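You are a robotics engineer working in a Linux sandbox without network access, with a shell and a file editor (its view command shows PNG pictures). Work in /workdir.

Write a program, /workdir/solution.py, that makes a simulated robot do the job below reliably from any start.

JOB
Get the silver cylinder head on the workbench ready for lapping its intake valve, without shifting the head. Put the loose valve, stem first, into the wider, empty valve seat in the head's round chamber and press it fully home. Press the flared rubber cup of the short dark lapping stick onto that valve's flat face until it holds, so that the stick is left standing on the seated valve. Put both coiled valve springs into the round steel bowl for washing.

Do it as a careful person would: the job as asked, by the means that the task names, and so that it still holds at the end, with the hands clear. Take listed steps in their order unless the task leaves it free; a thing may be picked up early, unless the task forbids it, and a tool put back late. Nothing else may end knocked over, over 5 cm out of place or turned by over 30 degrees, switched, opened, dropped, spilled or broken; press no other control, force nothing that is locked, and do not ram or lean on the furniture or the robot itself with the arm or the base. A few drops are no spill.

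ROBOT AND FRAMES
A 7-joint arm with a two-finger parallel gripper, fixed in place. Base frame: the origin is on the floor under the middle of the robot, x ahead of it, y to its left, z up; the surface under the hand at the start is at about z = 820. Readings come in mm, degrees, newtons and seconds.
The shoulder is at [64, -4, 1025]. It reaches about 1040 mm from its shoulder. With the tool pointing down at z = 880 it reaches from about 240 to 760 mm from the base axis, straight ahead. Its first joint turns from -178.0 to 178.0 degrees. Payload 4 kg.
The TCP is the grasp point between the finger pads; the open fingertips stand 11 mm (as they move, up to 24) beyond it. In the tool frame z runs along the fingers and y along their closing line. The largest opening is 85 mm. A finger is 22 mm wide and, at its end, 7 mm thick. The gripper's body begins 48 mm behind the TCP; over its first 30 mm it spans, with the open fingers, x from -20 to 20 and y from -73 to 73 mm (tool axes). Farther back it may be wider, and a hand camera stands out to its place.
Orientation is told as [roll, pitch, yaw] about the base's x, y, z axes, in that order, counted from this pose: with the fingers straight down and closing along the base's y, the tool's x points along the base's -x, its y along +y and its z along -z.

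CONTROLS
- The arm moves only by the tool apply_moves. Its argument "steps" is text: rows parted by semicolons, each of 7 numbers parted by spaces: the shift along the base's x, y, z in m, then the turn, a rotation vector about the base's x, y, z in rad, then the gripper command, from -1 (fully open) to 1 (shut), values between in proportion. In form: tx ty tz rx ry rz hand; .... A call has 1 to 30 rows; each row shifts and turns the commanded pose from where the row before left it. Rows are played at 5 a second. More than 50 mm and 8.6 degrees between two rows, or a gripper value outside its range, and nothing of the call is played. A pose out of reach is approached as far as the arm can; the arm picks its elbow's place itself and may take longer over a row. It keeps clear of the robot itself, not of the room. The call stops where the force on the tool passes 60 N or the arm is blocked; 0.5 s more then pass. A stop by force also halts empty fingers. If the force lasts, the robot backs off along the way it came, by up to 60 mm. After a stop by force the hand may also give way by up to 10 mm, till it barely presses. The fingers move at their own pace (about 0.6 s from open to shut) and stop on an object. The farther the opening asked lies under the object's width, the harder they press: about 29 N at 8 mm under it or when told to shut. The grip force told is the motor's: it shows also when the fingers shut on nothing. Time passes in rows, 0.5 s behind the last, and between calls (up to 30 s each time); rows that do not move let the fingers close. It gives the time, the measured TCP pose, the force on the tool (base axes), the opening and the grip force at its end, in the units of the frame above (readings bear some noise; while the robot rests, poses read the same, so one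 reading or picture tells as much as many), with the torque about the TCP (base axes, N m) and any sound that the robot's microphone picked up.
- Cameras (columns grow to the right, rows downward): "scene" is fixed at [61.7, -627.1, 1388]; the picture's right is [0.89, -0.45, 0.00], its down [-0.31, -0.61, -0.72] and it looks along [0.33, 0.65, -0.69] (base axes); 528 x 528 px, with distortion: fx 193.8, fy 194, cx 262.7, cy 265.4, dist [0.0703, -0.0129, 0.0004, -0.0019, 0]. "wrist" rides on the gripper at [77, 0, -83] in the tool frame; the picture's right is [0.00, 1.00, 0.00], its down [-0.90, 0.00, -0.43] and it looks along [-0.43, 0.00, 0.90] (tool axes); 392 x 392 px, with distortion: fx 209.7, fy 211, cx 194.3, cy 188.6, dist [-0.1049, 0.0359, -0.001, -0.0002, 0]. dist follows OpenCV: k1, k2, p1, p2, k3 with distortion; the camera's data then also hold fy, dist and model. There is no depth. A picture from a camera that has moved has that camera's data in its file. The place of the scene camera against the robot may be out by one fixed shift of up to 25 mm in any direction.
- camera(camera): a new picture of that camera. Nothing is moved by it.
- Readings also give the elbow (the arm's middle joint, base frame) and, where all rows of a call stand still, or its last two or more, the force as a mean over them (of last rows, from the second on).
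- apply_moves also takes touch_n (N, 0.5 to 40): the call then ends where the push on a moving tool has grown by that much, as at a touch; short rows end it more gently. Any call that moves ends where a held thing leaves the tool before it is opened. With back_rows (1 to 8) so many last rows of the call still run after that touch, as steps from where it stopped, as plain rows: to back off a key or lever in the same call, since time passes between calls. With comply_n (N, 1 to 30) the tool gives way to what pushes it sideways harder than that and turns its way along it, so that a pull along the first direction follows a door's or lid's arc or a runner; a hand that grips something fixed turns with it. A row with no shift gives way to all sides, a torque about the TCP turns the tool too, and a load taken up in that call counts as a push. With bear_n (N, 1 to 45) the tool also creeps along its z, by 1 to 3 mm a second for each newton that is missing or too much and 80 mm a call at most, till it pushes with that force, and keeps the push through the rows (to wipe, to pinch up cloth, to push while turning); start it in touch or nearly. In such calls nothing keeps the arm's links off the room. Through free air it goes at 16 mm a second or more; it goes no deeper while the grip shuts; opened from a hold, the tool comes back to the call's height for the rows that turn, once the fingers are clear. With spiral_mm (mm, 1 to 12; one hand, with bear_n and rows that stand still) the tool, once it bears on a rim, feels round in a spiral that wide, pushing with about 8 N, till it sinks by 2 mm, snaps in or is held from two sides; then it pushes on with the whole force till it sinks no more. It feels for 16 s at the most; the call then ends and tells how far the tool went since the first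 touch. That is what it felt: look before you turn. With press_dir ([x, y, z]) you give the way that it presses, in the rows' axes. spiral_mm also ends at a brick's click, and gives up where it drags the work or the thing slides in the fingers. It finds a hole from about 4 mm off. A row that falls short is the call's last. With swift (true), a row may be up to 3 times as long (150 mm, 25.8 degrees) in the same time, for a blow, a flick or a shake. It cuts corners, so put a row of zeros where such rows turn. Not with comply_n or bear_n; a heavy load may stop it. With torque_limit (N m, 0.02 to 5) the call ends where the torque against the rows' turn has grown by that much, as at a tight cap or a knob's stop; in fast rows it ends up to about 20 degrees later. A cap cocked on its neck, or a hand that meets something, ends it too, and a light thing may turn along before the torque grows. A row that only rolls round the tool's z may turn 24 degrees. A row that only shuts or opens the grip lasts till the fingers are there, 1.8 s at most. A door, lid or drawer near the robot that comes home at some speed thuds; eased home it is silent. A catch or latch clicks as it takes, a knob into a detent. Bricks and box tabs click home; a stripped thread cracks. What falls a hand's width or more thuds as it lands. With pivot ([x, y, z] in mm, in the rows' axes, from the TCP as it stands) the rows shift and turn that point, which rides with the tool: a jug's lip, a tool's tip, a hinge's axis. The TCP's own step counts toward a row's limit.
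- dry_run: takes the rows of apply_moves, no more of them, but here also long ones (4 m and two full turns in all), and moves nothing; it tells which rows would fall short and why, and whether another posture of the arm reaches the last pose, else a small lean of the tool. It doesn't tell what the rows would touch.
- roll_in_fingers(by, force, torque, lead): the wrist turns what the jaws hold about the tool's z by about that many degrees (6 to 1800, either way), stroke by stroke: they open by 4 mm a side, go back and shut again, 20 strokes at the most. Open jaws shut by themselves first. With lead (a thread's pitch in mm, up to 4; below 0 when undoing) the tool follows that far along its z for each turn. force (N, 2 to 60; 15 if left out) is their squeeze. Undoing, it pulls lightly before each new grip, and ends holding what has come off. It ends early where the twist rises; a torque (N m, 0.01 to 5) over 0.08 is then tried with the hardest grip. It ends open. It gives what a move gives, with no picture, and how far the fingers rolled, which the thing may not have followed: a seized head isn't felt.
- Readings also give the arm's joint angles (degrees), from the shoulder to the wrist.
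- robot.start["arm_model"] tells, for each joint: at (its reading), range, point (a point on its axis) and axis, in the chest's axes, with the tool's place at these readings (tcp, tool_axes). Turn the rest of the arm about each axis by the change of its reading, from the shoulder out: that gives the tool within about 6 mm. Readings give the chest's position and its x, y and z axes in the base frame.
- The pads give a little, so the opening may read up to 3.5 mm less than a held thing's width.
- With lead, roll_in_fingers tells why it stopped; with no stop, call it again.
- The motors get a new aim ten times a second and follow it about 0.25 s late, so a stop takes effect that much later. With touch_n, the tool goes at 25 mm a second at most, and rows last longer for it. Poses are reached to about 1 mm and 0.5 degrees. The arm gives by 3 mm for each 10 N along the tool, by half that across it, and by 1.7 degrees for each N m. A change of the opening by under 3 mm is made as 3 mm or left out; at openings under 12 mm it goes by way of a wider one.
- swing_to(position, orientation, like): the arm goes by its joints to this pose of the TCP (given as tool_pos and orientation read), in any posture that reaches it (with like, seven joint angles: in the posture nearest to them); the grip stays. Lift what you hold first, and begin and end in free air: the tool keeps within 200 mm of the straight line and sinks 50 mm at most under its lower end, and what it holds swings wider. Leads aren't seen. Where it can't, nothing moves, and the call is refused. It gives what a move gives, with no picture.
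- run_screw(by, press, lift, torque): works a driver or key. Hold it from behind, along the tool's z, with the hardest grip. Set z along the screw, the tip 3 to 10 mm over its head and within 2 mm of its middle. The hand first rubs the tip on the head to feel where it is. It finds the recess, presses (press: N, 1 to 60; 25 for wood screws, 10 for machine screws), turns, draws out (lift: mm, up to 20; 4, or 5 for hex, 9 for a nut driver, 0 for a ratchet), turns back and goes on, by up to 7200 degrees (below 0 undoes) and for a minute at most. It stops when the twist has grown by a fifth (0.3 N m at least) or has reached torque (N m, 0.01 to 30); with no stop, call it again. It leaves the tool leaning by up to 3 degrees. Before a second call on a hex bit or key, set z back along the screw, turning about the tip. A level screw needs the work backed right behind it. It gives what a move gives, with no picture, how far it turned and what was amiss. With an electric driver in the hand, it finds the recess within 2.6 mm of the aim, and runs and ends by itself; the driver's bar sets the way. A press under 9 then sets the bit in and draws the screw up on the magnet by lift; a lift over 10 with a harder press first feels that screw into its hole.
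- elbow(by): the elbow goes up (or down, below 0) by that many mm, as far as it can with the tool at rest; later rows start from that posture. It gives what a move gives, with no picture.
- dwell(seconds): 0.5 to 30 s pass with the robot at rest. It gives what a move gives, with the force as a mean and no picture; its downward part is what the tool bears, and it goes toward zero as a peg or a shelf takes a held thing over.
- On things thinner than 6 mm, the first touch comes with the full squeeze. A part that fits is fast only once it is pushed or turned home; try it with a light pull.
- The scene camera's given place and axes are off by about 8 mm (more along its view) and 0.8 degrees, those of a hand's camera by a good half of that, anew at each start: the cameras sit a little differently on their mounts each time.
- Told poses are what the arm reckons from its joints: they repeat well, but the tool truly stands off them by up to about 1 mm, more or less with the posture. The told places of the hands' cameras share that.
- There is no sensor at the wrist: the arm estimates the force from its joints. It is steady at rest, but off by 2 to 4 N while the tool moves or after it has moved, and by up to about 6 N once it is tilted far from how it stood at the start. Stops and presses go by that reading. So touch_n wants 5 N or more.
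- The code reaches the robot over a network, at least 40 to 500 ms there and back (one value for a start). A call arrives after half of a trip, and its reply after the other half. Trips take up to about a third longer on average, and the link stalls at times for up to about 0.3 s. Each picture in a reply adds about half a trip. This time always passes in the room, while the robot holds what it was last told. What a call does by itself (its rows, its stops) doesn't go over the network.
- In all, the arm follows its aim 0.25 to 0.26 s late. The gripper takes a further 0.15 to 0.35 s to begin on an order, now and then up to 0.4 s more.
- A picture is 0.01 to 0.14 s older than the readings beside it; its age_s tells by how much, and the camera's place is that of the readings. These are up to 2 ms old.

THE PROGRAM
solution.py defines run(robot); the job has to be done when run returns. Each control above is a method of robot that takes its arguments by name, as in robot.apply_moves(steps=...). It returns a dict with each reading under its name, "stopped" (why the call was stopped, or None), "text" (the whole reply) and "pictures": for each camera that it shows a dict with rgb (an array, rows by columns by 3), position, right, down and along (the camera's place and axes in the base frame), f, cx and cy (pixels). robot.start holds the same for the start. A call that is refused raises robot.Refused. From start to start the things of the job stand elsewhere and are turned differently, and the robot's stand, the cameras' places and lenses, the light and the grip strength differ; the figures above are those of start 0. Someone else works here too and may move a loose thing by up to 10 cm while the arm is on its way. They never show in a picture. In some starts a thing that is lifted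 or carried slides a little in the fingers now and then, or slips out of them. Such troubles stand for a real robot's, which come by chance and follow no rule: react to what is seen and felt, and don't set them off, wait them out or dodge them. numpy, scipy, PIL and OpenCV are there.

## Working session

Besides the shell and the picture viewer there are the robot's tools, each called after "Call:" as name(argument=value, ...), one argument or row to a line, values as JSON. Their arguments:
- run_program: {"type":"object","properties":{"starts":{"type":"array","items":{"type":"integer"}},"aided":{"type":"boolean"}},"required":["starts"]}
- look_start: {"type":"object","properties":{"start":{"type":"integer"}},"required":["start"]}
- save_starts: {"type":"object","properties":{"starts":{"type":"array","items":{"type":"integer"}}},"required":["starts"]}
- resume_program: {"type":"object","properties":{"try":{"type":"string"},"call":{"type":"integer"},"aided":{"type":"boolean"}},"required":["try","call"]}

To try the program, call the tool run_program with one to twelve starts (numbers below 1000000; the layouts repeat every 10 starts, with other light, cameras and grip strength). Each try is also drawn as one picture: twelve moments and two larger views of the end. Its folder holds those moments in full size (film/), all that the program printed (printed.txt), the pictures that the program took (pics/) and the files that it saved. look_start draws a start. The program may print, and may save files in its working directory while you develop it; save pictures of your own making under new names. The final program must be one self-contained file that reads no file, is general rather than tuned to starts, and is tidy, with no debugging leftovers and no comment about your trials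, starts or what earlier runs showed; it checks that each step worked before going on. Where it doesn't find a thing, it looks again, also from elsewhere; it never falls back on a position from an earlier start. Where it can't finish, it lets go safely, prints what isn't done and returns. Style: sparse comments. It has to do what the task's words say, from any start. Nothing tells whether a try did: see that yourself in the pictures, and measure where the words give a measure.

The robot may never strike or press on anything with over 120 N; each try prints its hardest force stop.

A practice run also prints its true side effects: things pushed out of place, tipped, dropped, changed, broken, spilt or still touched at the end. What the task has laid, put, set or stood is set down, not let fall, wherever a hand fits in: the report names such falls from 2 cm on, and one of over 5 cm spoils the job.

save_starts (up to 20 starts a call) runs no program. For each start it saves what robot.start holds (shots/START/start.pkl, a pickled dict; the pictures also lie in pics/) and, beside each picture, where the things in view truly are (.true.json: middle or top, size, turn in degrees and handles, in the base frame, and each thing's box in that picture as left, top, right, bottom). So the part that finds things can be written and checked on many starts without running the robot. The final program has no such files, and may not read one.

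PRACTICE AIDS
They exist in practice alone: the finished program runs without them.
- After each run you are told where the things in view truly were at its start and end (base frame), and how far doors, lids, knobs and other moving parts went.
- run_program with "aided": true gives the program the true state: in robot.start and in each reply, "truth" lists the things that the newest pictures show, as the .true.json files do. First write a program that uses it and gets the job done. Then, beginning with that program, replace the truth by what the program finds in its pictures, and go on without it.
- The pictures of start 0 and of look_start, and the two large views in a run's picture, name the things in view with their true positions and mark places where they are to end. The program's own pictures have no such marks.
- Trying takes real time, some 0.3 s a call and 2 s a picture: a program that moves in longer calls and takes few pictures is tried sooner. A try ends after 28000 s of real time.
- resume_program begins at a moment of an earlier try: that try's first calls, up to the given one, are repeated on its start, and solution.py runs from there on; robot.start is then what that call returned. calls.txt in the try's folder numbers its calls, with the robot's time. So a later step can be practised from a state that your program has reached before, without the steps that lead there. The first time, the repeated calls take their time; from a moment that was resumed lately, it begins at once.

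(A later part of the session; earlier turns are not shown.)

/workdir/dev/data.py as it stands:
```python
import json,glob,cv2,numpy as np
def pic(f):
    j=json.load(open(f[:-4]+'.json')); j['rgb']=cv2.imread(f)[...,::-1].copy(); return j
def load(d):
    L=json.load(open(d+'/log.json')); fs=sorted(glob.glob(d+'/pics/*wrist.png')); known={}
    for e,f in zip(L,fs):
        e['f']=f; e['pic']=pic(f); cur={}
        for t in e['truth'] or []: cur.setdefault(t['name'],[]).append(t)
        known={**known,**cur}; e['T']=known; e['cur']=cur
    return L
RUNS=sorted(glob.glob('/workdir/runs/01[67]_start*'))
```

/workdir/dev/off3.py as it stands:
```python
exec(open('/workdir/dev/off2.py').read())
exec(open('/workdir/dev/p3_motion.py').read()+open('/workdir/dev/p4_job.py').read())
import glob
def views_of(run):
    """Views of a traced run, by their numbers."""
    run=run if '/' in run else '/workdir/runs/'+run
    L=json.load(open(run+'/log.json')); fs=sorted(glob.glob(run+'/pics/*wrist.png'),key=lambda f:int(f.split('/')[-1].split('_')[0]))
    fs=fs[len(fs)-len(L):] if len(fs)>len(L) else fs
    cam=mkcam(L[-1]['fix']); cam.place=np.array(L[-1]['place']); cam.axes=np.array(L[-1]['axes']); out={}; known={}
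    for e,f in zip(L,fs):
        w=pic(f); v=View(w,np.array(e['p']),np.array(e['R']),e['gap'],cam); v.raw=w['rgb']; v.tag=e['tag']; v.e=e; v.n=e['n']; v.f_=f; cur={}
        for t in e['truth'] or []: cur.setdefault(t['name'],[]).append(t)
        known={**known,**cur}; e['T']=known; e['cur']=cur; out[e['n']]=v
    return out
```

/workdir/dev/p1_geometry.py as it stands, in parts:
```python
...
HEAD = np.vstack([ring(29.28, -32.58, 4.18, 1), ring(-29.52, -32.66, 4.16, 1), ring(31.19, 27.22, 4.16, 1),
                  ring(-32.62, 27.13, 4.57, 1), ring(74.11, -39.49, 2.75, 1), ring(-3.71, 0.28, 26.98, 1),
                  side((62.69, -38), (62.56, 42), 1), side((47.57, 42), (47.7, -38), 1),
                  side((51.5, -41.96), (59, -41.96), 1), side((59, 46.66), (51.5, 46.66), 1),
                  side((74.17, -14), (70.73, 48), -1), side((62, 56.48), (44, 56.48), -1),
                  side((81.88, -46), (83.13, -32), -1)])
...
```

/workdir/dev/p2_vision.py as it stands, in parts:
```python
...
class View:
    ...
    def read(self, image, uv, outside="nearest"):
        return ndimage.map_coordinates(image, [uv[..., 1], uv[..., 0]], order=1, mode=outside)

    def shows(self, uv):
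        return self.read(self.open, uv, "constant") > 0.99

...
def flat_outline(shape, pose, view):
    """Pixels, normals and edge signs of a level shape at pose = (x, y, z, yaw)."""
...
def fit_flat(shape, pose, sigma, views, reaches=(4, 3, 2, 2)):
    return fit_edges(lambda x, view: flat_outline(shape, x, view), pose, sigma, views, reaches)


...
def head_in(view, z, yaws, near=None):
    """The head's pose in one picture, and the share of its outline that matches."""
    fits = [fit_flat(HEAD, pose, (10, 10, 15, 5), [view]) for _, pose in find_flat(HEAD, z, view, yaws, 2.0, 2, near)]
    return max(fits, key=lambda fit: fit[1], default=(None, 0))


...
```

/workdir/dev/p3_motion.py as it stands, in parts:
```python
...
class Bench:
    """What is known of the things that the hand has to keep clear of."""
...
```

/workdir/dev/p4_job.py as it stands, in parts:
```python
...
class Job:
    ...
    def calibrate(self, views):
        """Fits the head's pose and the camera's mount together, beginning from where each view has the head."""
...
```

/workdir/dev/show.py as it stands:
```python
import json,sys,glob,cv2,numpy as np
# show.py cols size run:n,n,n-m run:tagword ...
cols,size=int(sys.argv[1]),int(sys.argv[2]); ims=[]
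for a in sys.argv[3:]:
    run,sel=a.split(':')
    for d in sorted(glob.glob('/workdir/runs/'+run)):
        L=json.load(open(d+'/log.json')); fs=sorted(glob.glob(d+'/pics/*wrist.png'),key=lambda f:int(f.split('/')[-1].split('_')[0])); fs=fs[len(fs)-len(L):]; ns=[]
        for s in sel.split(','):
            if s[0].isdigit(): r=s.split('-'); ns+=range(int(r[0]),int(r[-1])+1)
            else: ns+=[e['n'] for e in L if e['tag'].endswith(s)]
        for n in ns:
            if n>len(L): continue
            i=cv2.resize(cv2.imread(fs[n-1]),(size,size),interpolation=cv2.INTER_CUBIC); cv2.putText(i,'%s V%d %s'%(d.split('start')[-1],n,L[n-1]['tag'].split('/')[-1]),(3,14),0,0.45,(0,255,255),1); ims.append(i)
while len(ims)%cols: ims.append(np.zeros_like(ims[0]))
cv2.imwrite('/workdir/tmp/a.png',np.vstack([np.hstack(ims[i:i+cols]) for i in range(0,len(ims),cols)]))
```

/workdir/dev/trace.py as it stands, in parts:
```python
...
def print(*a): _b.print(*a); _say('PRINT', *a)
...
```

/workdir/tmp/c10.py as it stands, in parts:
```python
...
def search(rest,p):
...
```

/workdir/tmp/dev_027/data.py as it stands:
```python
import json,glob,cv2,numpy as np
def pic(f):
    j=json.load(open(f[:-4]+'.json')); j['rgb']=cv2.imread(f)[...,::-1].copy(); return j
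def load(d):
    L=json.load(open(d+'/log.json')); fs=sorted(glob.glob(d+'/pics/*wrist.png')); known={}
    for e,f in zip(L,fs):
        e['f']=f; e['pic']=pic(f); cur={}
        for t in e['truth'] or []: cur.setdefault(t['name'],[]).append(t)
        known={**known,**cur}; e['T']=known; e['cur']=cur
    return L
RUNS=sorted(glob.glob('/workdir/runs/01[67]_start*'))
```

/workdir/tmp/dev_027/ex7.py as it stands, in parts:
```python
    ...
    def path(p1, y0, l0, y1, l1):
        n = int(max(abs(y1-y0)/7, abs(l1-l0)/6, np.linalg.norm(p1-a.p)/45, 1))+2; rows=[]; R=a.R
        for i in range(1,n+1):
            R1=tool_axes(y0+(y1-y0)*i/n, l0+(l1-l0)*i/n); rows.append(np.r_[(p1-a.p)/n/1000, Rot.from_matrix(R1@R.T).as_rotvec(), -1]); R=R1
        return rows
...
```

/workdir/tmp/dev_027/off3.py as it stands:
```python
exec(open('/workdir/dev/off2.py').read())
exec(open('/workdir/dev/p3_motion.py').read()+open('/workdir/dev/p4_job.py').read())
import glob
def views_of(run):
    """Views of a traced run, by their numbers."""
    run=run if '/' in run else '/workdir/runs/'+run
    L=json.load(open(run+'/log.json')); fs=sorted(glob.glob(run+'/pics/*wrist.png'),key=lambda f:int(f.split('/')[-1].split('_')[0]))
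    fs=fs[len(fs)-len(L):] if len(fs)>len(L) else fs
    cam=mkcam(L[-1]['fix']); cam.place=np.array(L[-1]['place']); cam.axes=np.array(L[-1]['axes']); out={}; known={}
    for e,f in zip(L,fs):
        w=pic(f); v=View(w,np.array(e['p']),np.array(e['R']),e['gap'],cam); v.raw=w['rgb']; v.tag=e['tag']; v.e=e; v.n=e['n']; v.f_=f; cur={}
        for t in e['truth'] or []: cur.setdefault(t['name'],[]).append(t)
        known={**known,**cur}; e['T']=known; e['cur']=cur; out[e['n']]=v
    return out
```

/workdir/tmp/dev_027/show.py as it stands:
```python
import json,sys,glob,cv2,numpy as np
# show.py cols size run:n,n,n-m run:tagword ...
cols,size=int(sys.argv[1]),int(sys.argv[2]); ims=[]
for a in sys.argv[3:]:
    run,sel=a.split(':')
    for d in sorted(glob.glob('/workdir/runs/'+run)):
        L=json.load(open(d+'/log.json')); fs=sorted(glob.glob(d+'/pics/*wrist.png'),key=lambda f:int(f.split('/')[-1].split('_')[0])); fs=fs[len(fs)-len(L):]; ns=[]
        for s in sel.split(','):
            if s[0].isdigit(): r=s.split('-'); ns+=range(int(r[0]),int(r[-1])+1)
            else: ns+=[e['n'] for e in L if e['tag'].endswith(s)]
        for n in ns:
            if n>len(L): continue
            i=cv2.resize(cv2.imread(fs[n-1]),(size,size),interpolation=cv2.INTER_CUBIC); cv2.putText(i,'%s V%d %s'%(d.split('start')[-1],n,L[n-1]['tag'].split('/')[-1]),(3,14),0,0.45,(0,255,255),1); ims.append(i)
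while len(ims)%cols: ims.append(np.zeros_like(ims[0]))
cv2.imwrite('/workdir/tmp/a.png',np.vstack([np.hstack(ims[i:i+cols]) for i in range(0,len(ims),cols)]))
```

View /workdir/tmp/a.png

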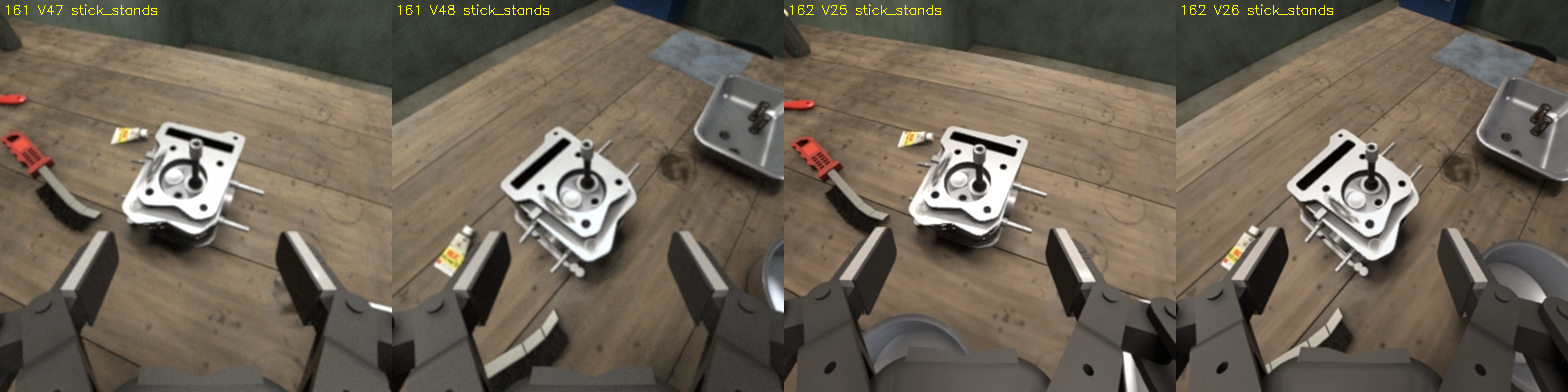

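```bash
cd /workdir; head -56 runs/028_start161/trace.txt | cut -c1-215; cat dev/groups.py
```

```text
   0.0 find_head
   0.0  unwind [-29.7  23.3 -66.9  78.   21.1  92.3 145.3] [196.00, -88.10, 1413.00] [ 449.3   96.9 1118.4]
   8.2   unwound [ -4.9   8.6 -22.   88.8   4.1  65.2  -2.9]
  18.0   = sweep 460 -18 [40, 13, -14, -41] -> [V1, V2, V3]
  42.8   = calibrate [V4, V5, V6, V7, V8] -> True [532.53 278.95 908.58  40.94] [-0.85 -0.28  9.41  0.1  -0.36  3.75]
  55.0   = find_tray [V1, V2, V3, V4, V9, V10] -> None [684.55 -49.33 862.58 136.5 ]
  55.0   = rough_bowls [V1, V2, V3, V4, V9, V10] -> [[387.84  34.61 877.58   0.  ], [530.78 296.98 877.58   0.  ]]
  55.0  = find_head -> True
  55.0 seat_valve
  63.2    = refit_head [V11] -> [532.41 279.1  908.52  40.95]
  63.2   = seat_is_filled -> False
  63.2  fetch valve
  63.2    = candidates valve [V1, V2, V3, V4, V9, V10] -> [<valve/L-8 [ 424.3 -152.   826.  -133.3] -0.11 err[-263.7 -342.    -1. ]>, <valve/L-8 [ 465.2 -304.4  826.   141.6] -0.11 err[-222.8 -494.4   -1. ]>, <valve
  63.2   inspect valve [ 424.35 -152.05  826.01]
  87.1     = candidates valve [V12, V13] [ 424.35 -152.05  838.58] -> [<valve/L-8 [ 370.6 -317.3  826.   141.5] -0.12 err[-317.4 -507.3   -1. ]>, <valve/L-8 [ 488.     7.1  826.  -141.8] -0.16 err[-200.  -182.9   -1
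  87.1    = inspect -> []
  87.1   inspect valve [ 465.2  -304.44  826.01]
 100.0     = candidates valve [V14, V15] [ 465.2  -304.44  838.58] -> [<valve/L-8 [ 323.3 -400.   826.   139.7] -0.13 err[-364.7 -590.    -1. ]>, <valve/L-8 [ 360.  -452.5  826.   154. ] -0.18 err[-328.  -642.5   -1
 100.0    = inspect -> []
 115.3    = sweep 460 -18 [40, 13, -14, -41] -> [V16, V17, V18]
 115.3    = candidates valve [V16, V17, V18] -> [<valve/S [ 260.3 -387.9  852.6    0. ] 0.03 err[-427.7 -577.9   25.6]>, <valve/L-8 [ 424.6 -153.   826.  -135.3] -0.10 err[-263.4 -343.    -1. ]>, <valve/L-8 [678.6 1
 115.3   inspect valve [ 260.28 -387.86  852.58]
 129.8     = candidates valve [V19, V20] [ 260.28 -387.86  838.58] -> [<valve/L-8 [ 185.9 -296.7  826.   -40.8] -0.17 err[-502.1 -486.7   -1. ]>, <valve/L-8 [ 191.6 -422.6  826.   137.8] -0.17 err[-496.4 -612.6   -1
 129.8    = inspect -> []
 129.8   inspect valve [ 424.6  -153.05  826.01]
 142.4     = candidates valve [V21, V22] [ 424.6  -153.05  838.58] -> [<valve/L-8 [ 485.2    9.2  826.  -142.3] -0.15 err[-202.8 -180.8   -1. ]>, <valve/L-8 [ 268.8 -296.8  826.   141.4] -0.16 err[-419.2 -486.8   -1
 142.4    = inspect -> []
 161.1    = sweep 560 -42 [-45, -20, 5, 30, 55] -> [V23, V24, V25, V26]
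 161.1    = candidates valve [V23, V24, V25, V26] -> [<valve/L-8 [676.6 192.7 826.   19.8] 0.01 err[-11.4   2.7  -1. ]>, <valve/L-8 [ 442.5 -295.3  826.   142.2] -0.11 err[-245.5 -485.3   -1. ]>, <valve/L-8 [ 454.2 
 161.1   inspect valve [676.56 192.75 826.01]
 176.5     = candidates valve [V27, V28] [676.56 192.75 838.58] -> [<valve/L-8 [688.7 190.6 826.   20.4] 0.18 err[ 0.7  0.6 -1. ]>, <valve/S [773.1 294.7 852.6   0. ] -0.12 err[ 85.1 104.7  25.6]>, <valve/L-8 [ 623.
 176.5    = inspect -> [<valve/L-8 [688.7 190.6 826.   20.4] 0.18 err[ 0.7  0.6 -1. ]>]
 176.5   grasp <valve/L-8 [688.7 190.6 826.   20.4] 0.18 err[ 0.7  0.6 -1. ]>
 183.5    fit [V29] <valve/L-8 [687.9 190.6 826.   20.2] 0.11 err[-0.1  0.6 -1. ]>
 185.3     = grip 38.00 -> None 38.00 [650.7 176.1 897.2] R(-159,-27.2)
 188.9     = feel [649.45 176.49 850.06] R(-160,-27.0) 8 5 -> False [649.2 175.9 850.2] [-0.20, 0.10, -1.20]
 192.2     = grip 0 -> None 24.40 [649.9 176.6 847.1] R(-160,-27.2)
 194.2    = grasp -> True
 194.2  line_up [ -0.58 -13.13 -32.  ]
 204.6    = measure [V30, V31, V32] -> True [-1.11 -2.46 18.24 54.31  2.84] err [ 0.61  0.85 -0.56] tilt 1 2.83
 204.6    = refit_head [V30, V31, V32] -> [532.41 279.1  908.52  40.95]
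 204.6   = line_up -> [[538.05 253.27 953.92], R(92,54.3)]
 204.6  find_guide [538.05 253.27 953.92] R(92,54.3) []
 228.6    = sink 32 -> True [537.7 253.5 958. ] [-2.40, 0.30, -1.20]
 237.6    = sink 10 -> True [538.4 253.4 947.3] [-1.70, 0.70, -1.00]
 237.6   = find_guide -> True
 244.7   = sink 13.60 -> True [538.8 253.5 934.6] [-0.10, -0.80, -0.10]
 246.5   = grip 34 -> None 34.40 [538.1 253.9 933.7] R(91,54.5)
 253.9    = refit_head [V33] -> [532.65 278.92 908.47  40.97]
 253.9   = seat_is_filled -> True
 253.9  press_valve
 263.4    = feel [539.51 270.14 929.77] R(-139,-0.0) 7 4 -> False [539.5 270.4 930.2] [-0.20, 0.00, 0.10]
 265.8    = feel [539.51 270.14 919.77] R(-139,-0.0) 7 1.20 -> False [539.8 270.1 924.1] [-2.80, 0.90, 6.40]
 267.7    = press 22 -> None [539.7 270.1 924. ] [-6.60, -1.30, 21.70]
 269.5   = press_valve -> True
 269.5  = seat_valve -> True
exec(open('/workdir/dev/off3.py').read())
import re,os,pickle
cal2=json.load(open('/workdir/tmp/cal2.json'))
NAMES={'valve':'intake valve','stick':'lapping stick','spring':'valve spring'}
def load_run(run):
    """job, views, groups [(ids, near, tag)]"""
    Vs=views_of(run); job=Job.__new__(Job); b=job.bench=Bench([0,0,3000]); L=list(Vs.values())
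    if run in cal2: L[0].camera.fix=np.array(cal2[run]['fix']); b.head=np.array(cal2[run]['head'])
    else: b.head=np.array(L[10].e['head'])
    b.z=b.head[2]-90; job.arm=types.SimpleNamespace(held=None,camera=L[0].camera)
    T={}
    for v in L[:12]: T={**v.e['T'],**T}
    b.bowl=np.r_[T['steel wash bowl'][0]['centre'][:2],b.z+59,0]
    t=T['steel valve tray'][0]; b.tray=np.r_[t['centre'][:2],b.z+44,t['yaw']]
    groups={}
    for l in open('/workdir/runs/'+run+'/trace.txt'):
        m=re.search(r'candidates (\w+) \[([V\d, ]+)\] (\[[^\]]*\] )?->',l) or re.search(r'(?:GROUP|AGAIN) (\w+) \[([V\d, ]+)\]( \[[^\]]*\])?',l)
        if m:
            ids=tuple(int(a[1:]) for a in m[2].split(', '))
            if max(ids)>len(Vs) or any(Vs[i].e['held'] for i in ids): continue
            groups[ids]=None if not m[3] else np.array(m[3].strip('[] ').split(),float)[:3]
    return job,Vs,groups
def truths(views,kind):
    ts=[]
    for v in views[::-1]:
        for t in v.e['cur'].get(NAMES[kind],[]):
            if all(np.linalg.norm(np.subtract(t['centre'],o['centre']))>8 for o in ts): ts.append(t)
    return ts
TRACED=sorted(os.path.basename(r) for r in glob.glob('/workdir/runs/0*') if os.path.exists(r+'/trace.txt') and os.path.basename(r)>'019')
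```

```bash
cd /workdir; python3 - <<'E'
import json,glob,numpy as np
for d in sorted(glob.glob('runs/02[1-8]*')):
    try: L=json.load(open(d+'/log.json'))
    except: continue
    first={}; moved={}
    for e in L:
        for t in e['truth'] or []:
            if t['name'] in('valve spring','spring retainer') or 'centre' not in t: continue
            c=np.array(t['centre']); f=first.setdefault(t['name'],c)
            if np.linalg.norm(c-f)>8 and t['name'] not in moved and (t['name'] not in ('intake valve','lapping stick') or (abs(c[2]-f[2])<2)): moved[t['name']]=(e['n'],e['tag'][-22:],(c-f).round())
    if moved: print(d[5:],moved)
E
```

```text
021_start42 {'intake valve': (13, 't_valve/seat_is_filled', array([-157.,    8.,    1.])), 'oil can': (42, 'at_valve/fetch/inspect', array([-18.,   3.,   0.])), 'steel valve tray': (139, '_springs/fetch/inspect', array([-19.,  -2.,   0.]))}
021_start44 {'oil can': (44, 't_valve/seat_is_filled', array([ 78., -57.,   0.]))}
021_start45 {'oil can': (28, 'at_valve/fetch/inspect', array([-18., -72.,  -3.])), 'funnel': (29, 'at_valve/fetch/inspect', array([ 7., 29.,  0.]))}
021_start49 {'intake valve': (14, 't_valve/seat_is_filled', array([-124.,  -79.,    1.])), 'oil can': (99, 'nd_stick/fetch/inspect', array([-9.,  9.,  0.]))}
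022_start50 {'lid': (25, 'seat_valve/fetch/sweep', array([-180.,    0.,   62.]))}
022_start55 {'intake valve': (14, 't_valve/seat_is_filled', array([-29.,  12.,   1.]))}
022_start63 {'lapping stick': (21, 'nd_stick/fetch/inspect', array([-12.,  -5.,   0.]))}
023_start70 {'intake valve': (13, 'fetch', array([43., 12.,  1.]))}
023_start71 {'intake valve': (12, 'fetch', array([49., 23.,  1.]))}
023_start73 {'intake valve': (13, 'fetch', array([-37.,  65.,   1.]))}
023_start74 {'intake valve': (13, 'fetch', array([ 47., -16.,   1.]))}
023_start75 {'intake valve': (13, 'fetch', array([ 76., -29.,   1.]))}
023_start79 {'intake valve': (13, 'fetch', array([28., 17.,  1.]))}
024_start113 {'intake valve': (14, 't_valve/seat_is_filled', array([ 4., 10.,  1.]))}
025_start131 {'intake valve': (15, '', array([-133., -136.,    1.]))}
025_start134 {'intake valve': (16, '', array([-337.,   40.,    1.]))}
025_start136 {'intake valve': (16, '', array([-179.,   61.,    1.]))}
025_start137 {'intake valve': (13, '', array([7., 5., 1.]))}
025_start139 {'intake valve': (15, '', array([-125., -206.,    1.]))}
025_start141 {'intake valve': (15, '', array([-263., -113.,    1.]))}
026_start150 {'intake valve': (22, 't_valve/seat_is_filled', array([-241.,  153.,    1.])), 'steel wash bowl': (34, 'at_valve/fetch/inspect', array([48., 63.,  0.]))}
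026_start153 {'intake valve': (15, 't_valve/seat_is_filled', array([ 11., -13.,   1.]))}
026_start157 {'intake valve': (19, 't_valve/seat_is_filled', array([-181.,  203.,    1.]))}
028_start167 {'intake valve': (16, 't_valve/seat_is_filled', array([40., 26.,  1.]))}
```

```bash
cd /workdir; grep -h "= calibrate" runs/02[4-8]*/trace.txt | sed 's/.*->//' | awk '{printf "%s\n",$0}' | cut -c1-100 | tail -32; cat dev/off3.py; python3 dev/show.py 5 314 028_start161:4-8 028_start162:5-9
```

```text
 True [569.05 313.27 910.31  44.86] [-2.58  4.43  0.67 -0.66 -0.01  0.01]
 True [568.54 313.2  909.84  44.79] [-2.09  4.43  1.94  0.23  0.19  0.08]
 True [ 523.7  -229.36  908.96   -0.03] [ 1.12 -4.51  7.69 -0.44  0.   -0.09]
 True [532.53 277.72 909.16  44.82] [ 1.67 -1.1  -7.94 -0.39  0.34  0.51]
 True [532.92 278.33 909.79  44.92] [-3.93 -4.19 -2.57  0.09 -0.07  0.31]
 True [568.21 313.65 909.48  45.01] [-0.71  2.64 -8.19  0.4   0.03  0.41]
 True [ 524.65 -180.36  910.99    0.15] [-1.3   0.67 -0.81 -0.11 -0.54  0.29]
 True [ 524.45 -180.76  910.05   -0.09] [-3.09 -3.43 -1.88  0.01  0.12 -0.35]
 True [ 523.82 -180.21  910.41   -0.1 ] [-4.24 -0.48 -4.91 -0.14  0.16 -0.06]
 True [ 523.63 -229.88  909.82   -0.1 ] [-5.42 -3.38  8.29 -0.07 -0.31 -0.01]
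 True [ 523.85 -180.26  910.18   -1.94] [-2.48  1.53 -3.95  0.08 -0.16  1.94]
 True [533.21 278.3  910.02  44.89] [ 0.45 -1.45 -8.04 -0.03 -0.01  0.25]
 True [ 524.68 -230.01  909.11    0.  ] [ 3.97 -3.98 -5.48 -0.52  0.37 -0.21]
 True [532.49 278.31 909.01  44.9 ] [-3.82 -0.85  5.39 -0.11  0.01 -0.38]
 True [ 523.64 -229.84  909.84   -0.27] [-1.49 -2.67  9.52 -0.69 -0.11  0.08]
 True [533.12 278.33 910.33  44.82] [-0.24  0.75 -7.87  0.11 -0.12  0.02]
 True [533.37 278.08 910.45  44.79] [-1.68  5.09  0.9  -0.18 -0.11 -0.49]
 True [568.48 313.46 909.86  44.92] [ 5.3  -3.98 -2.34 -0.26 -0.15 -0.12]
 True [ 523.83 -179.9   909.11   -0.08] [ -3.85  -2.65 -11.48   0.04   0.17  -0.2 ]
 True [ 523.95 -180.3   909.82   -0.09] [-7.    1.22 -5.6  -0.75  0.35  0.44]
 True [ 523.73 -180.1   910.     -0.12] [-2.2  -0.73  1.06 -0.32  0.16  0.34]
 True [ 523.95 -230.02  910.43   -0.07] [ 3.46  1.81  2.54 -0.28  0.49 -0.05]
 True [ 523.38 -229.79  909.16   -0.17] [ 4.09  1.46 -3.3  -0.23 -0.19 -0.33]
 True [532.53 278.95 908.58  40.94] [-0.85 -0.28  9.41  0.1  -0.36  3.75]
 True [533.57 278.22 910.82  44.81] [ 4.    0.08  3.62 -0.3   0.02 -0.22]
 True [568.6  313.63 910.17  45.08] [ 0.39  2.88 12.08 -0.2   0.14 -0.17]
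 True [ 523.93 -180.3   910.25   -0.09] [ 2.42  0.35  5.45 -0.02  0.48  0.07]
 True [ 523.23 -179.35  909.23   -0.99] [ 0.17  1.48  1.47 -0.48  0.26  0.37]
 True [ 523.91 -179.89  909.94   -0.08] [ 0.4   5.49  6.86 -0.05  0.29  0.32]
 True [ 523.69 -230.3   910.09   -0.13] [ 3.04  1.09 -3.54  0.44  0.02 -0.04]
 True [ 523.65 -180.    909.61   -0.17] [ 3.51  0.74  4.48 -0.23 -0.26  0.14]
 True [533.31 278.32 909.78  44.83] [-10.16  -4.25 -10.38   0.17   0.26   0.35]
exec(open('/workdir/dev/off2.py').read())
exec(open('/workdir/dev/p3_motion.py').read()+open('/workdir/dev/p4_job.py').read())
import glob
def views_of(run):
    """Views of a traced run, by their numbers."""
    run=run if '/' in run else '/workdir/runs/'+run
    L=json.load(open(run+'/log.json')); fs=sorted(glob.glob(run+'/pics/*wrist.png'),key=lambda f:int(f.split('/')[-1].split('_')[0]))
    fs=fs[len(fs)-len(L):] if len(fs)>len(L) else fs
    cam=mkcam(L[-1]['fix']); cam.place=np.array(L[-1]['place']); cam.axes=np.array(L[-1]['axes']); out={}; known={}
    for e,f in zip(L,fs):
        w=pic(f); v=View(w,np.array(e['p']),np.array(e['R']),e['gap'],cam); v.raw=w['rgb']; v.tag=e['tag']; v.e=e; v.n=e['n']; v.f_=f; cur={}
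        for t in e['truth'] or []: cur.setdefault(t['name'],[]).append(t)
        known={**known,**cur}; e['T']=known; e['cur']=cur; out[e['n']]=v
    return out
```

View /workdir/tmp/a.png

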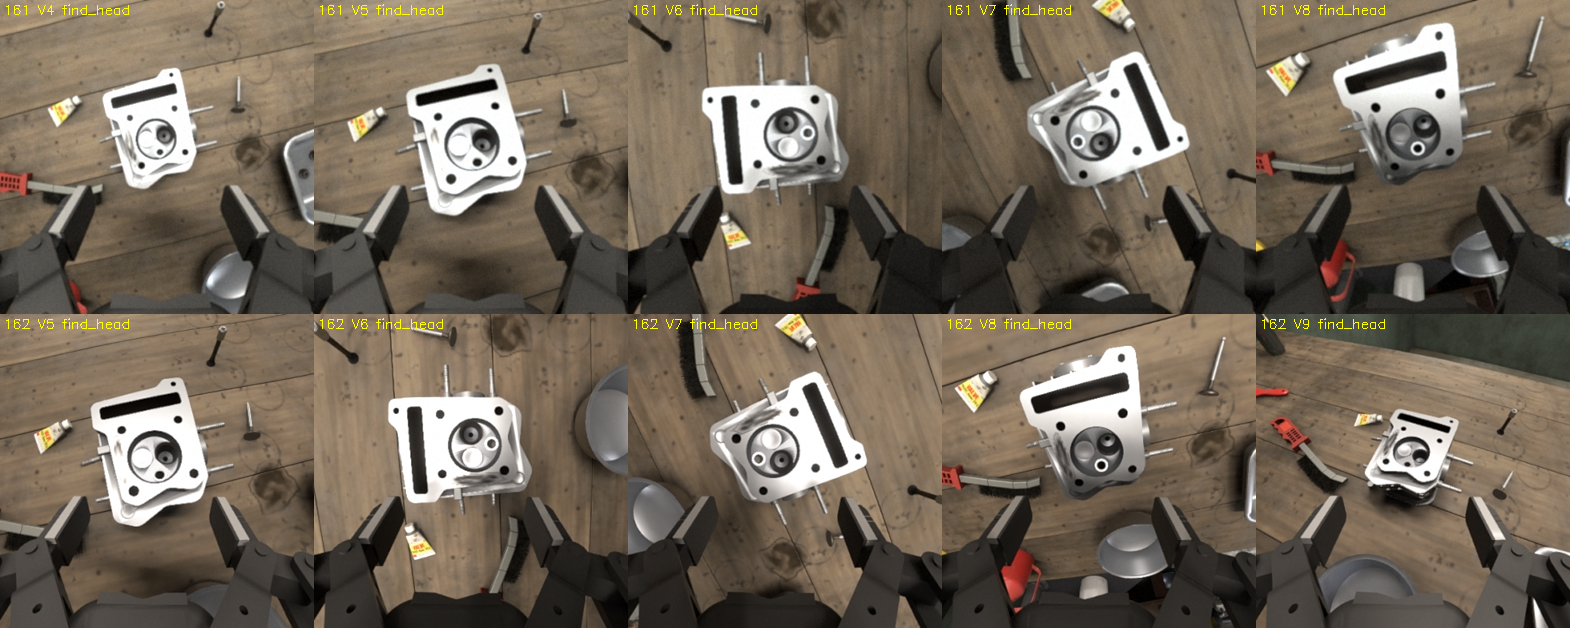

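```bash
cd /workdir; cat dev/off2.py | head -30; cat > tmp/cal.py <<'E'
exec(open('/workdir/dev/off3.py').read())
import re
np.set_printoptions(precision=2,suppress=True,linewidth=200)
def calviews(run):
    Vs=views_of(run); t=open('/workdir/runs/'+run+'/trace.txt').read()
    ids=[int(a[1:]) for a in re.search(r'calibrate \[([V\d, ]+)\]',t)[1].split(', ')]
    return Vs,ids
if __name__=='__main__':
  for run in ('028_start161','025_start138','028_start165'):
    Vs,ids=calviews(run); cam=Vs[1].camera; cam.fix=np.zeros(6); head=np.array(Vs[ids[0]].e['head']); print(run,head)
    for i in ids:
        print(' ',i,*head_in(Vs[i],head[2],head[3]+np.array([-3,0,3]),head))
    job=Job.__new__(Job); job.bench=Bench([0,0,3000]); job.bench.head=head; job.arm=types.SimpleNamespace(camera=cam); job.overview=[Vs[i] for i in range(1,ids[0])]
    fe=fit_edges
    def fit_edges(o,x,s,v,r):
        y=fe(o,x,s,v,r)
        if len(x)==11: print('   ',np.array(x),'\n -> ',y[0],round(y[1],2))
        return y
    job.calibrate([Vs[i] for i in ids]); fit_edges=fe
E
python3 tmp/cal.py
```

```text
import sys,json,time,types; sys.path.insert(0,'/workdir/dev')
exec(open('/workdir/dev/p1_geometry.py').read()+open('/workdir/dev/p2_vision.py').read())
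from data import *
np.set_printoptions(precision=2,suppress=True,linewidth=200)
M=Rot.from_matrix(np.array([[0,1,0],[-0.9026,0,-0.4305],[-0.4305,0,0.9026]]).T).as_matrix()
cal=json.load(open('/workdir/tmp/cal1.json'))
def mkcam(fix=None):
    c=Camera.__new__(Camera); c.place=np.array([77,0,-83.]); c.axes=M; c.fix=np.zeros(6) if fix is None else np.array(fix); return c
def mk(e,cam):
    w=e['pic']; A=Rot.from_matrix(np.array([w['right'],w['down'],w['along']]).T).as_matrix(); R=A@M.T
    v=View(w,np.array(w['position'])-R@[77,0,-83],R,e['gap'],cam); v.raw=w['rgb']; v.tag=e['tag']; v.e=e
    return v
def draw(v,pts=(),k=3,box=None,label=None):
    im=cv2.resize(v.raw[...,::-1].copy(),None,fx=k,fy=k,interpolation=cv2.INTER_CUBIC)
    for uv,col in pts:
        for p in np.reshape(uv,(-1,2)):
            if np.abs(p).max()<2000: cv2.circle(im,tuple(int(a) for a in np.round(((p+0.5)*k-0.5)*16)),12,col,-1,cv2.LINE_AA,4)
    if box is not None:
        c,h=box; im=cv2.getRectSubPix(im,(2*h*k,2*h*k),tuple(float(a) for a in np.round((np.array(c)+.5)*k)+.5))
    if label: cv2.putText(im,label,(3,14),0,0.45,(0,255,255),1)
    return im
def sheet(ims,cols,out='/workdir/tmp/a.png'):
    ims=list(ims)
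    while len(ims)%cols: ims.append(np.zeros_like(ims[0]))
    cv2.imwrite(out,np.vstack([np.hstack(ims[i:i+cols]) for i in range(0,len(ims),cols)]))
028_start161 [534.14 279.11 917.77  44.76]
  4 [532.41 278.12 917.35  44.82] 0.8389721177998679
  5 [530.76 275.81 917.22  44.59] 0.9172301421449746
  6 [532.47 278.06 917.51  44.74] 0.9484308205003092
  7 [532.87 279.65 918.22  44.67] 0.9666625544222651
  8 [535.7  280.19 917.    44.76] 0.9012165442438524
    [532.5  278.93 908.44  40.41  -0.94  -0.44   9.36   0.04  -0.39   4.35  -0.01] 
 ->  [532.54 278.95 908.53  40.74  -0.99  -0.42   9.43   0.07  -0.34   3.97  -0.14] 0.86
    [532.54 278.95 908.53  40.74  -0.99  -0.42   9.43   0.07  -0.34   3.97  -0.14] 
 ->  [532.53 278.95 908.58  40.94  -0.85  -0.29   9.41   0.1   -0.36   3.74  -0.15] 0.63
025_start138 [ 523.12 -183.11  906.46    0.17]
  5 [ 524.29 -182.8   906.31    0.01] 0.8902025846381048
  6 [ 524.08 -183.99  907.31   -0.02] 0.9270043472350002
  7 [ 521.27 -180.92  906.19   -0.  ] 0.9203490810329339
  8 [ 526.13 -180.49  906.85   -0.08] 0.9285735622570734
  9 [ 522.42 -182.03  906.13   -0.02] 0.8250786623457108
    [ 523.7  -180.31  910.     -1.91   -2.1     0.56   -3.58   -0.21   -0.27    1.87    0.  ] 
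 ->  [ 523.84 -180.28  909.89   -2.28   -2.15    0.32   -3.77   -0.27   -0.3     2.25    0.1 ] 0.84
    [ 523.84 -180.28  909.89   -2.28   -2.15    0.32   -3.77   -0.27   -0.3     2.25    0.1 ] 
 ->  [ 523.85 -180.26  910.15   -1.93   -2.44    1.45   -3.96    0.06   -0.17    1.93    0.12] 0.62
028_start165 [ 528.87 -182.57  911.03   -0.48]
  5 [ 527.06 -179.28  911.43   -0.67] 0.931295546346255
  6 [ 525.54 -179.41  912.01   -0.72] 0.9249164145917024
  7 [ 523.65 -182.73  911.12   -0.64] 0.8946189518772851
  8 [ 523.76 -175.97  911.18   -0.75] 0.8918558355713534
  9 [ 526.71 -179.7   909.85   -0.65] 0.786100781301402
    [ 523.15 -179.28  909.3    -1.82    0.08    1.44    1.67   -0.51    0.19    1.17    0.02] 
 ->  [ 523.29 -179.26  909.2    -1.84   -0.1     1.03    1.4    -0.63    0.24    1.23    0.27] 0.92
    [ 523.29 -179.26  909.2    -1.84   -0.1     1.03    1.4    -0.63    0.24    1.23    0.27] 
 ->  [ 523.23 -179.35  909.23   -0.99    0.17    1.48    1.47   -0.48    0.26    0.37    0.27] 0.69
```

```bash
cd /workdir; cat > tmp/cal2.py <<'E'
exec(open('/workdir/tmp/cal.py').read().split("if __name__")[0])
import os,pickle
TRUE={0:(523.7,-230,910,0),7:(523.7,-230,910,0),3:(568.5,313.5,910,45)}
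for k in (4,5,6,8): TRUE[k]=(523.8,-180.1,910,0)
for k in (1,2,9): TRUE[k]=(533.1,278.2,910,45)
runs=[os.path.basename(r) for r in sorted(glob.glob('/workdir/runs/02[24568]*'))]
def prep(run):
    Vs,ids=calviews(run); cam=Vs[1].camera; cam.fix=np.zeros(6); head=np.array(Vs[ids[0]].e['head'])
    sides=[i for i in (ids[-1]+1,ids[-1]+2) if Vs[i].tag=='find_head']
    groups=dict(close=ids,sweep=list(range(1,ids[0])),side=sides); marks={}
    f='/workdir/tmp/marks_%s.pkl'%run
    if os.path.exists(f): marks=pickle.load(open(f,'rb'))
    else:
        for i in sum(groups.values(),[]):
            pose,share=head_in(Vs[i],head[2],head[3]+np.array([-3,0,3]),head)
            marks[i]=(pose,share)
        pickle.dump(marks,open(f,'wb'))
    return Vs,cam,head,groups,marks
def calib(Vs,cam,head,groups,marks,use,k,refine):
    cam.fix=np.zeros(6); ids=sum((groups[g] for g in use),[])
    ms=[]
    for i in ids:
        if marks[i][1]>0.45:
            uv=flat_outline(HEAD,marks[i][0],Vs[i])[0]; ms.append((Vs[i],uv,Vs[i].shows(uv)[:,None]))
    def outline(x, view):
        cam.fix = x[4:10]
        uv, normal, sign = flat_outline(HEAD, x[:4], view)
        return uv + normal * (sign * x[10])[:, None], normal, sign
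    sigma = np.array([20, 20, 15, 10, 5, 5, 10, 0.5, 0.5, 0.5, 1])
    def misfit(x):
        return np.concatenate([np.arcsinh((outline(x, view)[0] - uv)*w).ravel()/k for view, uv,w in ms] + [(x / sigma)[4:]])
    x = optimize.least_squares(misfit, np.r_[head, np.zeros(7)], x_scale=sigma).x
    x1=x.copy()
    x, share = fit_edges(outline, x, sigma/refine, [Vs[i] for i in sum(groups.values(),[])], (3,2,2))
    return x1,x,share,len(ms)
if __name__=='__main__':
  res={}
  for run in runs:
    P=prep(run); t=np.array(TRUE[int(run[-1])]); old=np.array(P[0][P[3]['close'][-1]+1].e['head'])
    res.setdefault('old',[]).append(old-t); line=run[4:]+' old %s'%(old-t)
    for use,k,refine in ((('close',),6,5),(('close','sweep'),3,3),(('close','sweep'),6,5),(('close','sweep','side'),6,5)):
        x1,x,share,n=calib(*P,use,k,refine); res.setdefault((use,k,'ls'),[]).append(x1[:4]-t); res.setdefault((use,k,refine),[]).append(x[:4]-t)
    if run>'025_start137': print(line,x[:4]-t,x[4:],round(share,2),n,flush=True)
  for k,v in res.items(): v=np.array(v); print(k,'mean',v.mean(0),'sd',v.std(0),'max',np.abs(v).max(0))
E
time python3 tmp/cal2.py
```

```text
start138 old [ 0.05 -0.16  0.18 -1.94] [-0.06 -0.12 -0.57 -0.04] [-2.91  0.22 -3.8  -0.33  0.17  0.07  0.07] 0.85 8
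start139 old [ 0.11  0.1   0.02 -0.11] [ 0.11  0.1   0.03 -0.09] [ 0.44 -1.42 -8.07 -0.02 -0.01  0.24 -0.  ] 0.91 7
start140 old [ 0.98 -0.01 -0.89  0.  ] [ 1.01 -0.02 -0.75  0.02] [ 3.82 -3.71 -5.7  -0.46  0.41 -0.21  0.09] 0.85 8
start141 old [-0.61  0.11 -0.99 -0.1 ] [-0.61  0.1  -0.99 -0.1 ] [-3.81 -0.84  5.36 -0.11  0.01 -0.38 -0.07] 0.91 7
start150 old [-0.06  0.16 -0.16 -0.27] [-0.07  0.13 -0.09 -0.18] [-1.42 -2.61  9.42 -0.68 -0.12 -0.02 -0.17] 0.87 9
start151 old [ 0.02  0.13  0.33 -0.18] [ 0.02  0.13  0.1  -0.19] [-0.27  0.73 -7.61  0.12 -0.11  0.03 -0.07] 0.9 9
start152 old [ 0.27 -0.12  0.45 -0.21] [ 0.27 -0.12  0.46 -0.2 ] [-1.68  5.18  0.93 -0.15 -0.1  -0.5   0.11] 0.91 9
start153 old [-0.02 -0.04 -0.14 -0.08] [-0.02 -0.04  0.03 -0.07] [ 5.25 -3.94 -2.53 -0.25 -0.13 -0.12  0.09] 0.93 9
start154 old [ 0.03  0.2  -0.89 -0.08] [ 0.06  0.18 -0.35 -0.07] [ -3.78  -2.77 -12.06  -0.01   0.16  -0.22  -0.03] 0.89 10
start155 old [ 0.15 -0.2  -0.18 -0.09] [ 0.14 -0.17 -0.1  -0.1 ] [-6.96  1.24 -5.71 -0.75  0.33  0.44 -0.06] 0.91 10
start156 old [-0.07  0.   -0.   -0.12] [-0.09  0.   -0.15 -0.16] [-2.21 -0.65  1.21 -0.3   0.17  0.37 -0.01] 0.9 10
start157 old [ 0.25 -0.02  0.43 -0.07] [ 0.25 -0.02  0.33 -0.08] [ 3.47  1.86  2.66 -0.27  0.48 -0.05  0.15] 0.92 10
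start160 old [-0.32  0.21 -0.84 -0.17] [-0.3   0.18 -0.11 -0.12] [ 4.02  1.61 -4.02 -0.22 -0.16 -0.39 -0.14] 0.85 10
start161 old [-0.57  0.75 -1.42 -4.06] [-0.62  0.65 -1.38 -0.11] [-1.1  -0.74  9.23 -0.09  0.14 -0.14 -0.13] 0.7 9
start162 old [ 0.47  0.02  0.82 -0.19] [ 0.48 -0.01  0.16 -0.15] [ 4.02  0.21  4.33 -0.23  0.02 -0.27  0.03] 0.89 9
start163 old [0.1  0.13 0.17 0.08] [ 0.07  0.16  0.14 -0.06] [ 0.83  3.21 12.26 -0.08 -0.03 -0.05  0.21] 0.9 9
start164 old [ 0.13 -0.2   0.25 -0.09] [ 0.11 -0.18  0.22 -0.09] [ 2.43  0.38  5.5  -0.01  0.47  0.08  0.04] 0.92 10
start165 old [-0.57  0.75 -0.77 -0.99] [-0.7   0.72 -0.38 -0.02] [ 0.76  1.22  1.11 -0.59  0.18 -0.61  0.17] 0.89 10
start166 old [ 0.11  0.21 -0.06 -0.08] [ 0.09  0.23  0.07 -0.07] [ 0.46  5.35  6.72 -0.1   0.27  0.31 -0.1 ] 0.88 10
start167 old [-0.01 -0.3   0.09 -0.13] [-0.   -0.28  0.18 -0.13] [ 2.94  1.02 -3.63  0.42  0.05 -0.03 -0.05] 0.88 10
start168 old [-0.15  0.1  -0.39 -0.17] [-0.15  0.09 -0.22 -0.17] [ 3.53  0.67  4.32 -0.26 -0.27  0.13  0.09] 0.91 10
start169 old [ 0.21  0.12 -0.22 -0.17] [ 0.22  0.17 -0.16 -0.15] [-10.2   -4.19 -10.52   0.19   0.27   0.33   0.1 ] 0.91 9
old mean [-0.11 -0.05 -0.14 -0.24] sd [1.01 0.91 0.54 0.61] max [6.96 6.3  1.42 4.06]
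(('close',), 6, 'ls') mean [-0.02  0.03 -0.09 -0.12] sd [0.38 0.3  0.48 0.28] max [0.95 0.92 1.64 0.73]
(('close',), 6, 5) mean [ 0.02  0.06 -0.12 -0.1 ] sd [0.37 0.31 0.48 0.09] max [0.99 0.99 1.77 0.34]
(('close', 'sweep'), 3, 'ls') mean [-0.    0.04 -0.17 -0.08] sd [0.38 0.3  0.49 0.06] max [0.99 0.97 1.83 0.25]
(('close', 'sweep'), 3, 3) mean [ 0.02  0.06 -0.13 -0.09] sd [0.37 0.31 0.51 0.07] max [1.   1.   1.87 0.24]
(('close', 'sweep'), 6, 'ls') mean [ 0.    0.04 -0.16 -0.09] sd [0.38 0.3  0.49 0.06] max [1.   0.97 1.8  0.25]
(('close', 'sweep'), 6, 5) mean [ 0.02  0.06 -0.12 -0.09] sd [0.37 0.31 0.51 0.06] max [1.01 1.   1.86 0.23]
(('close', 'sweep', 'side'), 6, 'ls') mean [ 0.    0.05 -0.13 -0.09] sd [0.39 0.3  0.41 0.06] max [1.   0.97 1.14 0.25]
(('close', 'sweep', 'side'), 6, 5) mean [ 0.02  0.06 -0.11 -0.09] sd [0.38 0.31 0.48 0.06] max [1.01 1.   1.38 0.23]
real	3m2.216s
user	4m23.653s
sys	0m4.878s
```

```bash
cd /workdir; cat > tmp/cal3.py <<'E'
exec(open('/workdir/tmp/cal2.py').read().split("if __name__=='__main__':\n  res")[0])
for run in ('028_start161','028_start165','028_start162'):
    P=prep(run); Vs,cam,head,groups,marks=P
    x1,x,share,n=calib(*P,('close','sweep','side'),6,5); cam.fix=x1[4:10]; print(run,x1)
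    for i in sum(groups.values(),[]):
        if marks[i][1]>0.45:
            pose,sh=fit_flat(HEAD,x1[:4],(10,10,15,5),[Vs[i]]); uv=flat_outline(HEAD,pose,Vs[i])[0]-flat_outline(HEAD,x1[:4],Vs[i])[0]
            print(i,pose-x1[:4],round(sh,2),uv.mean(0),np.round(Vs[i].e['q']),np.round(Vs[i].e['res'],1))
    print(Vs[1].f,Vs[1].c,Vs[1].dist)
E
python3 tmp/cal3.py
```

```text
028_start161 [532.46 278.8  908.86  44.83  -1.24  -0.7    8.76  -0.12   0.14  -0.08   0.  ]
4 [-0.24  0.03  0.    0.06] 0.85 [-0.17  0.18] [  9.  12. -26. 103.  10.  42.  -8.] [ 0.6 -1.5  0.3]
5 [ 0.11 -0.91 -0.23 -0.16] 0.92 [1.12 0.52] [ 26.  12.  -5. 128.  24.  -0. -23.] [ 1.1 -1.6 -0.1]
6 [ 0.32  0.17 -0.19 -0.01] 0.95 [-0.4  -0.11] [ 64.  37.  32.  73.   1.  72. -87.] [-0.2 -1.5  0.2]
7 [-0.16  0.04  0.61 -0.05] 0.97 [-0.03 -0.16] [  3.  38. -22.  71.  -6.  73.  92.] [ 1.3 -0.3  0.3]
8 [-0.14  0.34 -0.    0.06] 0.9 [-0.54 -0.07] [32. 32.  2. 73. -2. 75.  2.] [ 1.1 -1.5  0.2]
1 [-1.51  1.    0.65 -0.14] 0.83 [-1.06  0.24] [ 11.  10. -33.  89.   7.  65.  -5.] [ 1.2 -1.4 -0.1]
2 [ 0.22  0.45 -0.16  0.06] 0.85 [-0.21 -0.19] [ -5.   8. -20.  89.   3.  65.  -2.] [ 0.8 -1.5  0.1]
9 [ 1.12  0.11  0.93 -0.07] 0.78 [ 0.85 -0.85] [-52.  28. -54. 122. -58.  34. 118.] [ 1.1 -1.4 -0.1]
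10 [ 0.45 -2.01 -0.99 -0.15] 0.81 [1.77 0.08] [  73.   17.    1.  125.   76.   54. -133.] [-0.  -1.5 -0.1]
[209.7 211. ] [194.3 188.6] [-0.1   0.04 -0.   -0.    0.  ]
028_start165 [ 523.01 -179.43  909.65   -0.09    0.62    1.48    1.16   -0.54    0.22   -0.58    0.02]
5 [0.15 0.22 0.01 0.01] 0.93 [-0.25 -0.06] [-55.   7. -36. 110.   8.  40.  -6.] [-1.  -1.1  0.1]
6 [-0.28 -0.19 -0.37 -0.04] 0.92 [0.37 0.39] [-20.   6.   2. 136.  28.  -2. -26.] [-0.8 -0.8 -0. ]
7 [ 0.17  0.05  0.43 -0.03] 0.9 [-0.26  0.09] [ 26.  36.  52.  84.  -8.  68. -79.] [-0.5 -0.3 -0.4]
8 [-0.07  0.03  0.35 -0.02] 0.89 [-0.04 -0.02] [-37.  30.   3.  83. -22.  72. 106.] [ 0.6 -1.2 -0. ]
9 [ 0.   -0.11  0.36  0.  ] 0.78 [0.09 0.04] [ -6.  27.  24.  83. -11.  72.  10.] [-0.5 -1.2 -0.3]
2 [-0.1   0.98  1.1   0.17] 0.92 [-0.04  0.06] [-29.  13. -52.  88.  13.  66. -10.] [ 0.2 -1.2 -0. ]
3 [-0.04  0.3   0.63  0.05] 0.92 [-0.15  0.06] [-48.  11. -41.  88.  10.  66.  -8.] [-0.7 -1.  -0.2]
4 [ 0.06 -0.07 -0.23  0.06] 0.97 [ 0.08 -0.06] [-66.  10. -30.  88.   6.  66.  -5.] [-0.6 -1.  -0.1]
10 [ 0.19  0.28  0.44 -0.05] 0.94 [-0.15 -0.39] [-69.  14.   0. 130. -72.  59. 136.] [-0.  -1.1 -0.5]
11 [-0.39 -0.38 -0.11 -0.07] 0.94 [ 0.47 -0.03] [-98. -45. -88. 128.   1.  18. -61.] [-0.9 -0.5 -0.2]
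[209.7 211. ] [194.3 188.6] [-0.1   0.04 -0.   -0.    0.  ]
028_start162 [533.58 278.2  910.21  44.85   3.97   0.28   4.18  -0.21   0.03  -0.27   0.01]
4 [ 0.11  0.    0.76 -0.08] 0.95 [ 0.06 -0.24] [ 20.  11. -13. 103.   4.  41.  -3.] [-1.1  0.6 -0.1]
5 [ 0.11 -0.15  0.6   0.01] 0.96 [ 0.18 -0.33] [ 25.  12.  -5. 127.  10.   1.  -8.] [-1.   0.5 -0.1]
6 [-0.14  0.07  0.26 -0.06] 0.94 [0.01 0.14] [ 70.  40.  45.  73.  -7.  73. -80.] [-0.2  1.3  0.3]
7 [-0.02 -0.05 -0.01  0.05] 0.95 [-0.07  0.02] [  9.  37. -11.  71. -14.  74.  97.] [-1.  -0.   0.2]
8 [-0.11  0.03  0.34  0.05] 0.88 [-0.17  0.18] [38. 33. 14. 72. -8. 75.  7.] [-0.9  1.  -0.3]
1 [-0.63  0.6   1.06 -0.02] 0.9 [-0.4 -0.1] [ 26.   8. -16.  89.   3.  66.  -2.] [-0.9  0.4  0. ]
2 [ 0.32  0.08 -0.35  0.  ] 0.93 [ 0.13 -0.2 ] [ 9.  8. -3. 89. -0. 65.  1.] [-1.   0.9  0.1]
9 [-0.06 -0.08 -0.77 -0.03] 0.91 [-0.02  0.46] [-35.  20. -30. 123. -69.  46. 127.] [-1.1  0.1 -0.8]
10 [-0.19 -0.29  0.06 -0.06] 0.92 [0.26 0.07] [  81.   17.   12.  123.   73.   52. -130.] [-0.6  1.  -0. ]
[209.7 211. ] [194.3 188.6] [-0.1   0.04 -0.   -0.    0.  ]
```

```bash
cd /workdir; for d in 028_start161 028_start162 028_start165 027_start200; do f=$(ls runs/$d/pics/*wrist.json | sed -n 3p); python3 -c "
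import json;j=json.load(open('$f'));print({k:j[k] for k in j if k in('f','fy','cx','cy','dist','age_s')})"; done; for s in 0 1 2 11; do python3 -c "
import pickle;j=pickle.load(open('shots/$s/start.pkl','rb'))['pictures']['wrist'];print({k:j[k] for k in j if k in('f','fy','cx','cy','dist','age_s')})"; done; grep -n "def pic" -A6 dev/data.py
```

```text
{'f': 209.7, 'cx': 194.3, 'cy': 188.6, 'fy': 211.0, 'dist': [-0.1049, 0.0359, -0.001, -0.0002, 0], 'age_s': 0.029}
{'f': 209.7, 'cx': 194.3, 'cy': 188.6, 'fy': 211.0, 'dist': [-0.1049, 0.0359, -0.001, -0.0002, 0], 'age_s': 0.121}
{'f': 209.7, 'cx': 194.3, 'cy': 188.6, 'fy': 211.0, 'dist': [-0.1049, 0.0359, -0.001, -0.0002, 0], 'age_s': 0.1}
{'f': 209.7, 'cx': 194.3, 'cy': 188.6, 'fy': 211.0, 'dist': [-0.1049, 0.0359, -0.001, -0.0002, 0], 'age_s': 0.023}
{'f': 209.7, 'cx': 194.3, 'cy': 188.6, 'fy': 211.0, 'dist': array([-0.1049,  0.0359, -0.001 , -0.0002,  0.    ]), 'age_s': 0.034}
{'f': 209.7, 'cx': 194.3, 'cy': 188.6, 'fy': 211.0, 'dist': array([-0.1049,  0.0359, -0.001 , -0.0002,  0.    ]), 'age_s': 0.022}
{'f': 209.7, 'cx': 194.3, 'cy': 188.6, 'fy': 211.0, 'dist': array([-0.1049,  0.0359, -0.001 , -0.0002,  0.    ]), 'age_s': 0.108}
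{'f': 209.7, 'cx': 194.3, 'cy': 188.6, 'fy': 211.0, 'dist': array([-0.1049,  0.0359, -0.001 , -0.0002,  0.    ]), 'age_s': 0.025}
2:def pic(f):
3-    j=json.load(open(f[:-4]+'.json')); j['rgb']=cv2.imread(f)[...,::-1].copy(); return j
4-def load(d):
5-    L=json.load(open(d+'/log.json')); fs=sorted(glob.glob(d+'/pics/*wrist.png')); known={}
6-    for e,f in zip(L,fs):
7-        e['f']=f; e['pic']=pic(f); cur={}
8-        for t in e['truth'] or []: cur.setdefault(t['name'],[]).append(t)
```

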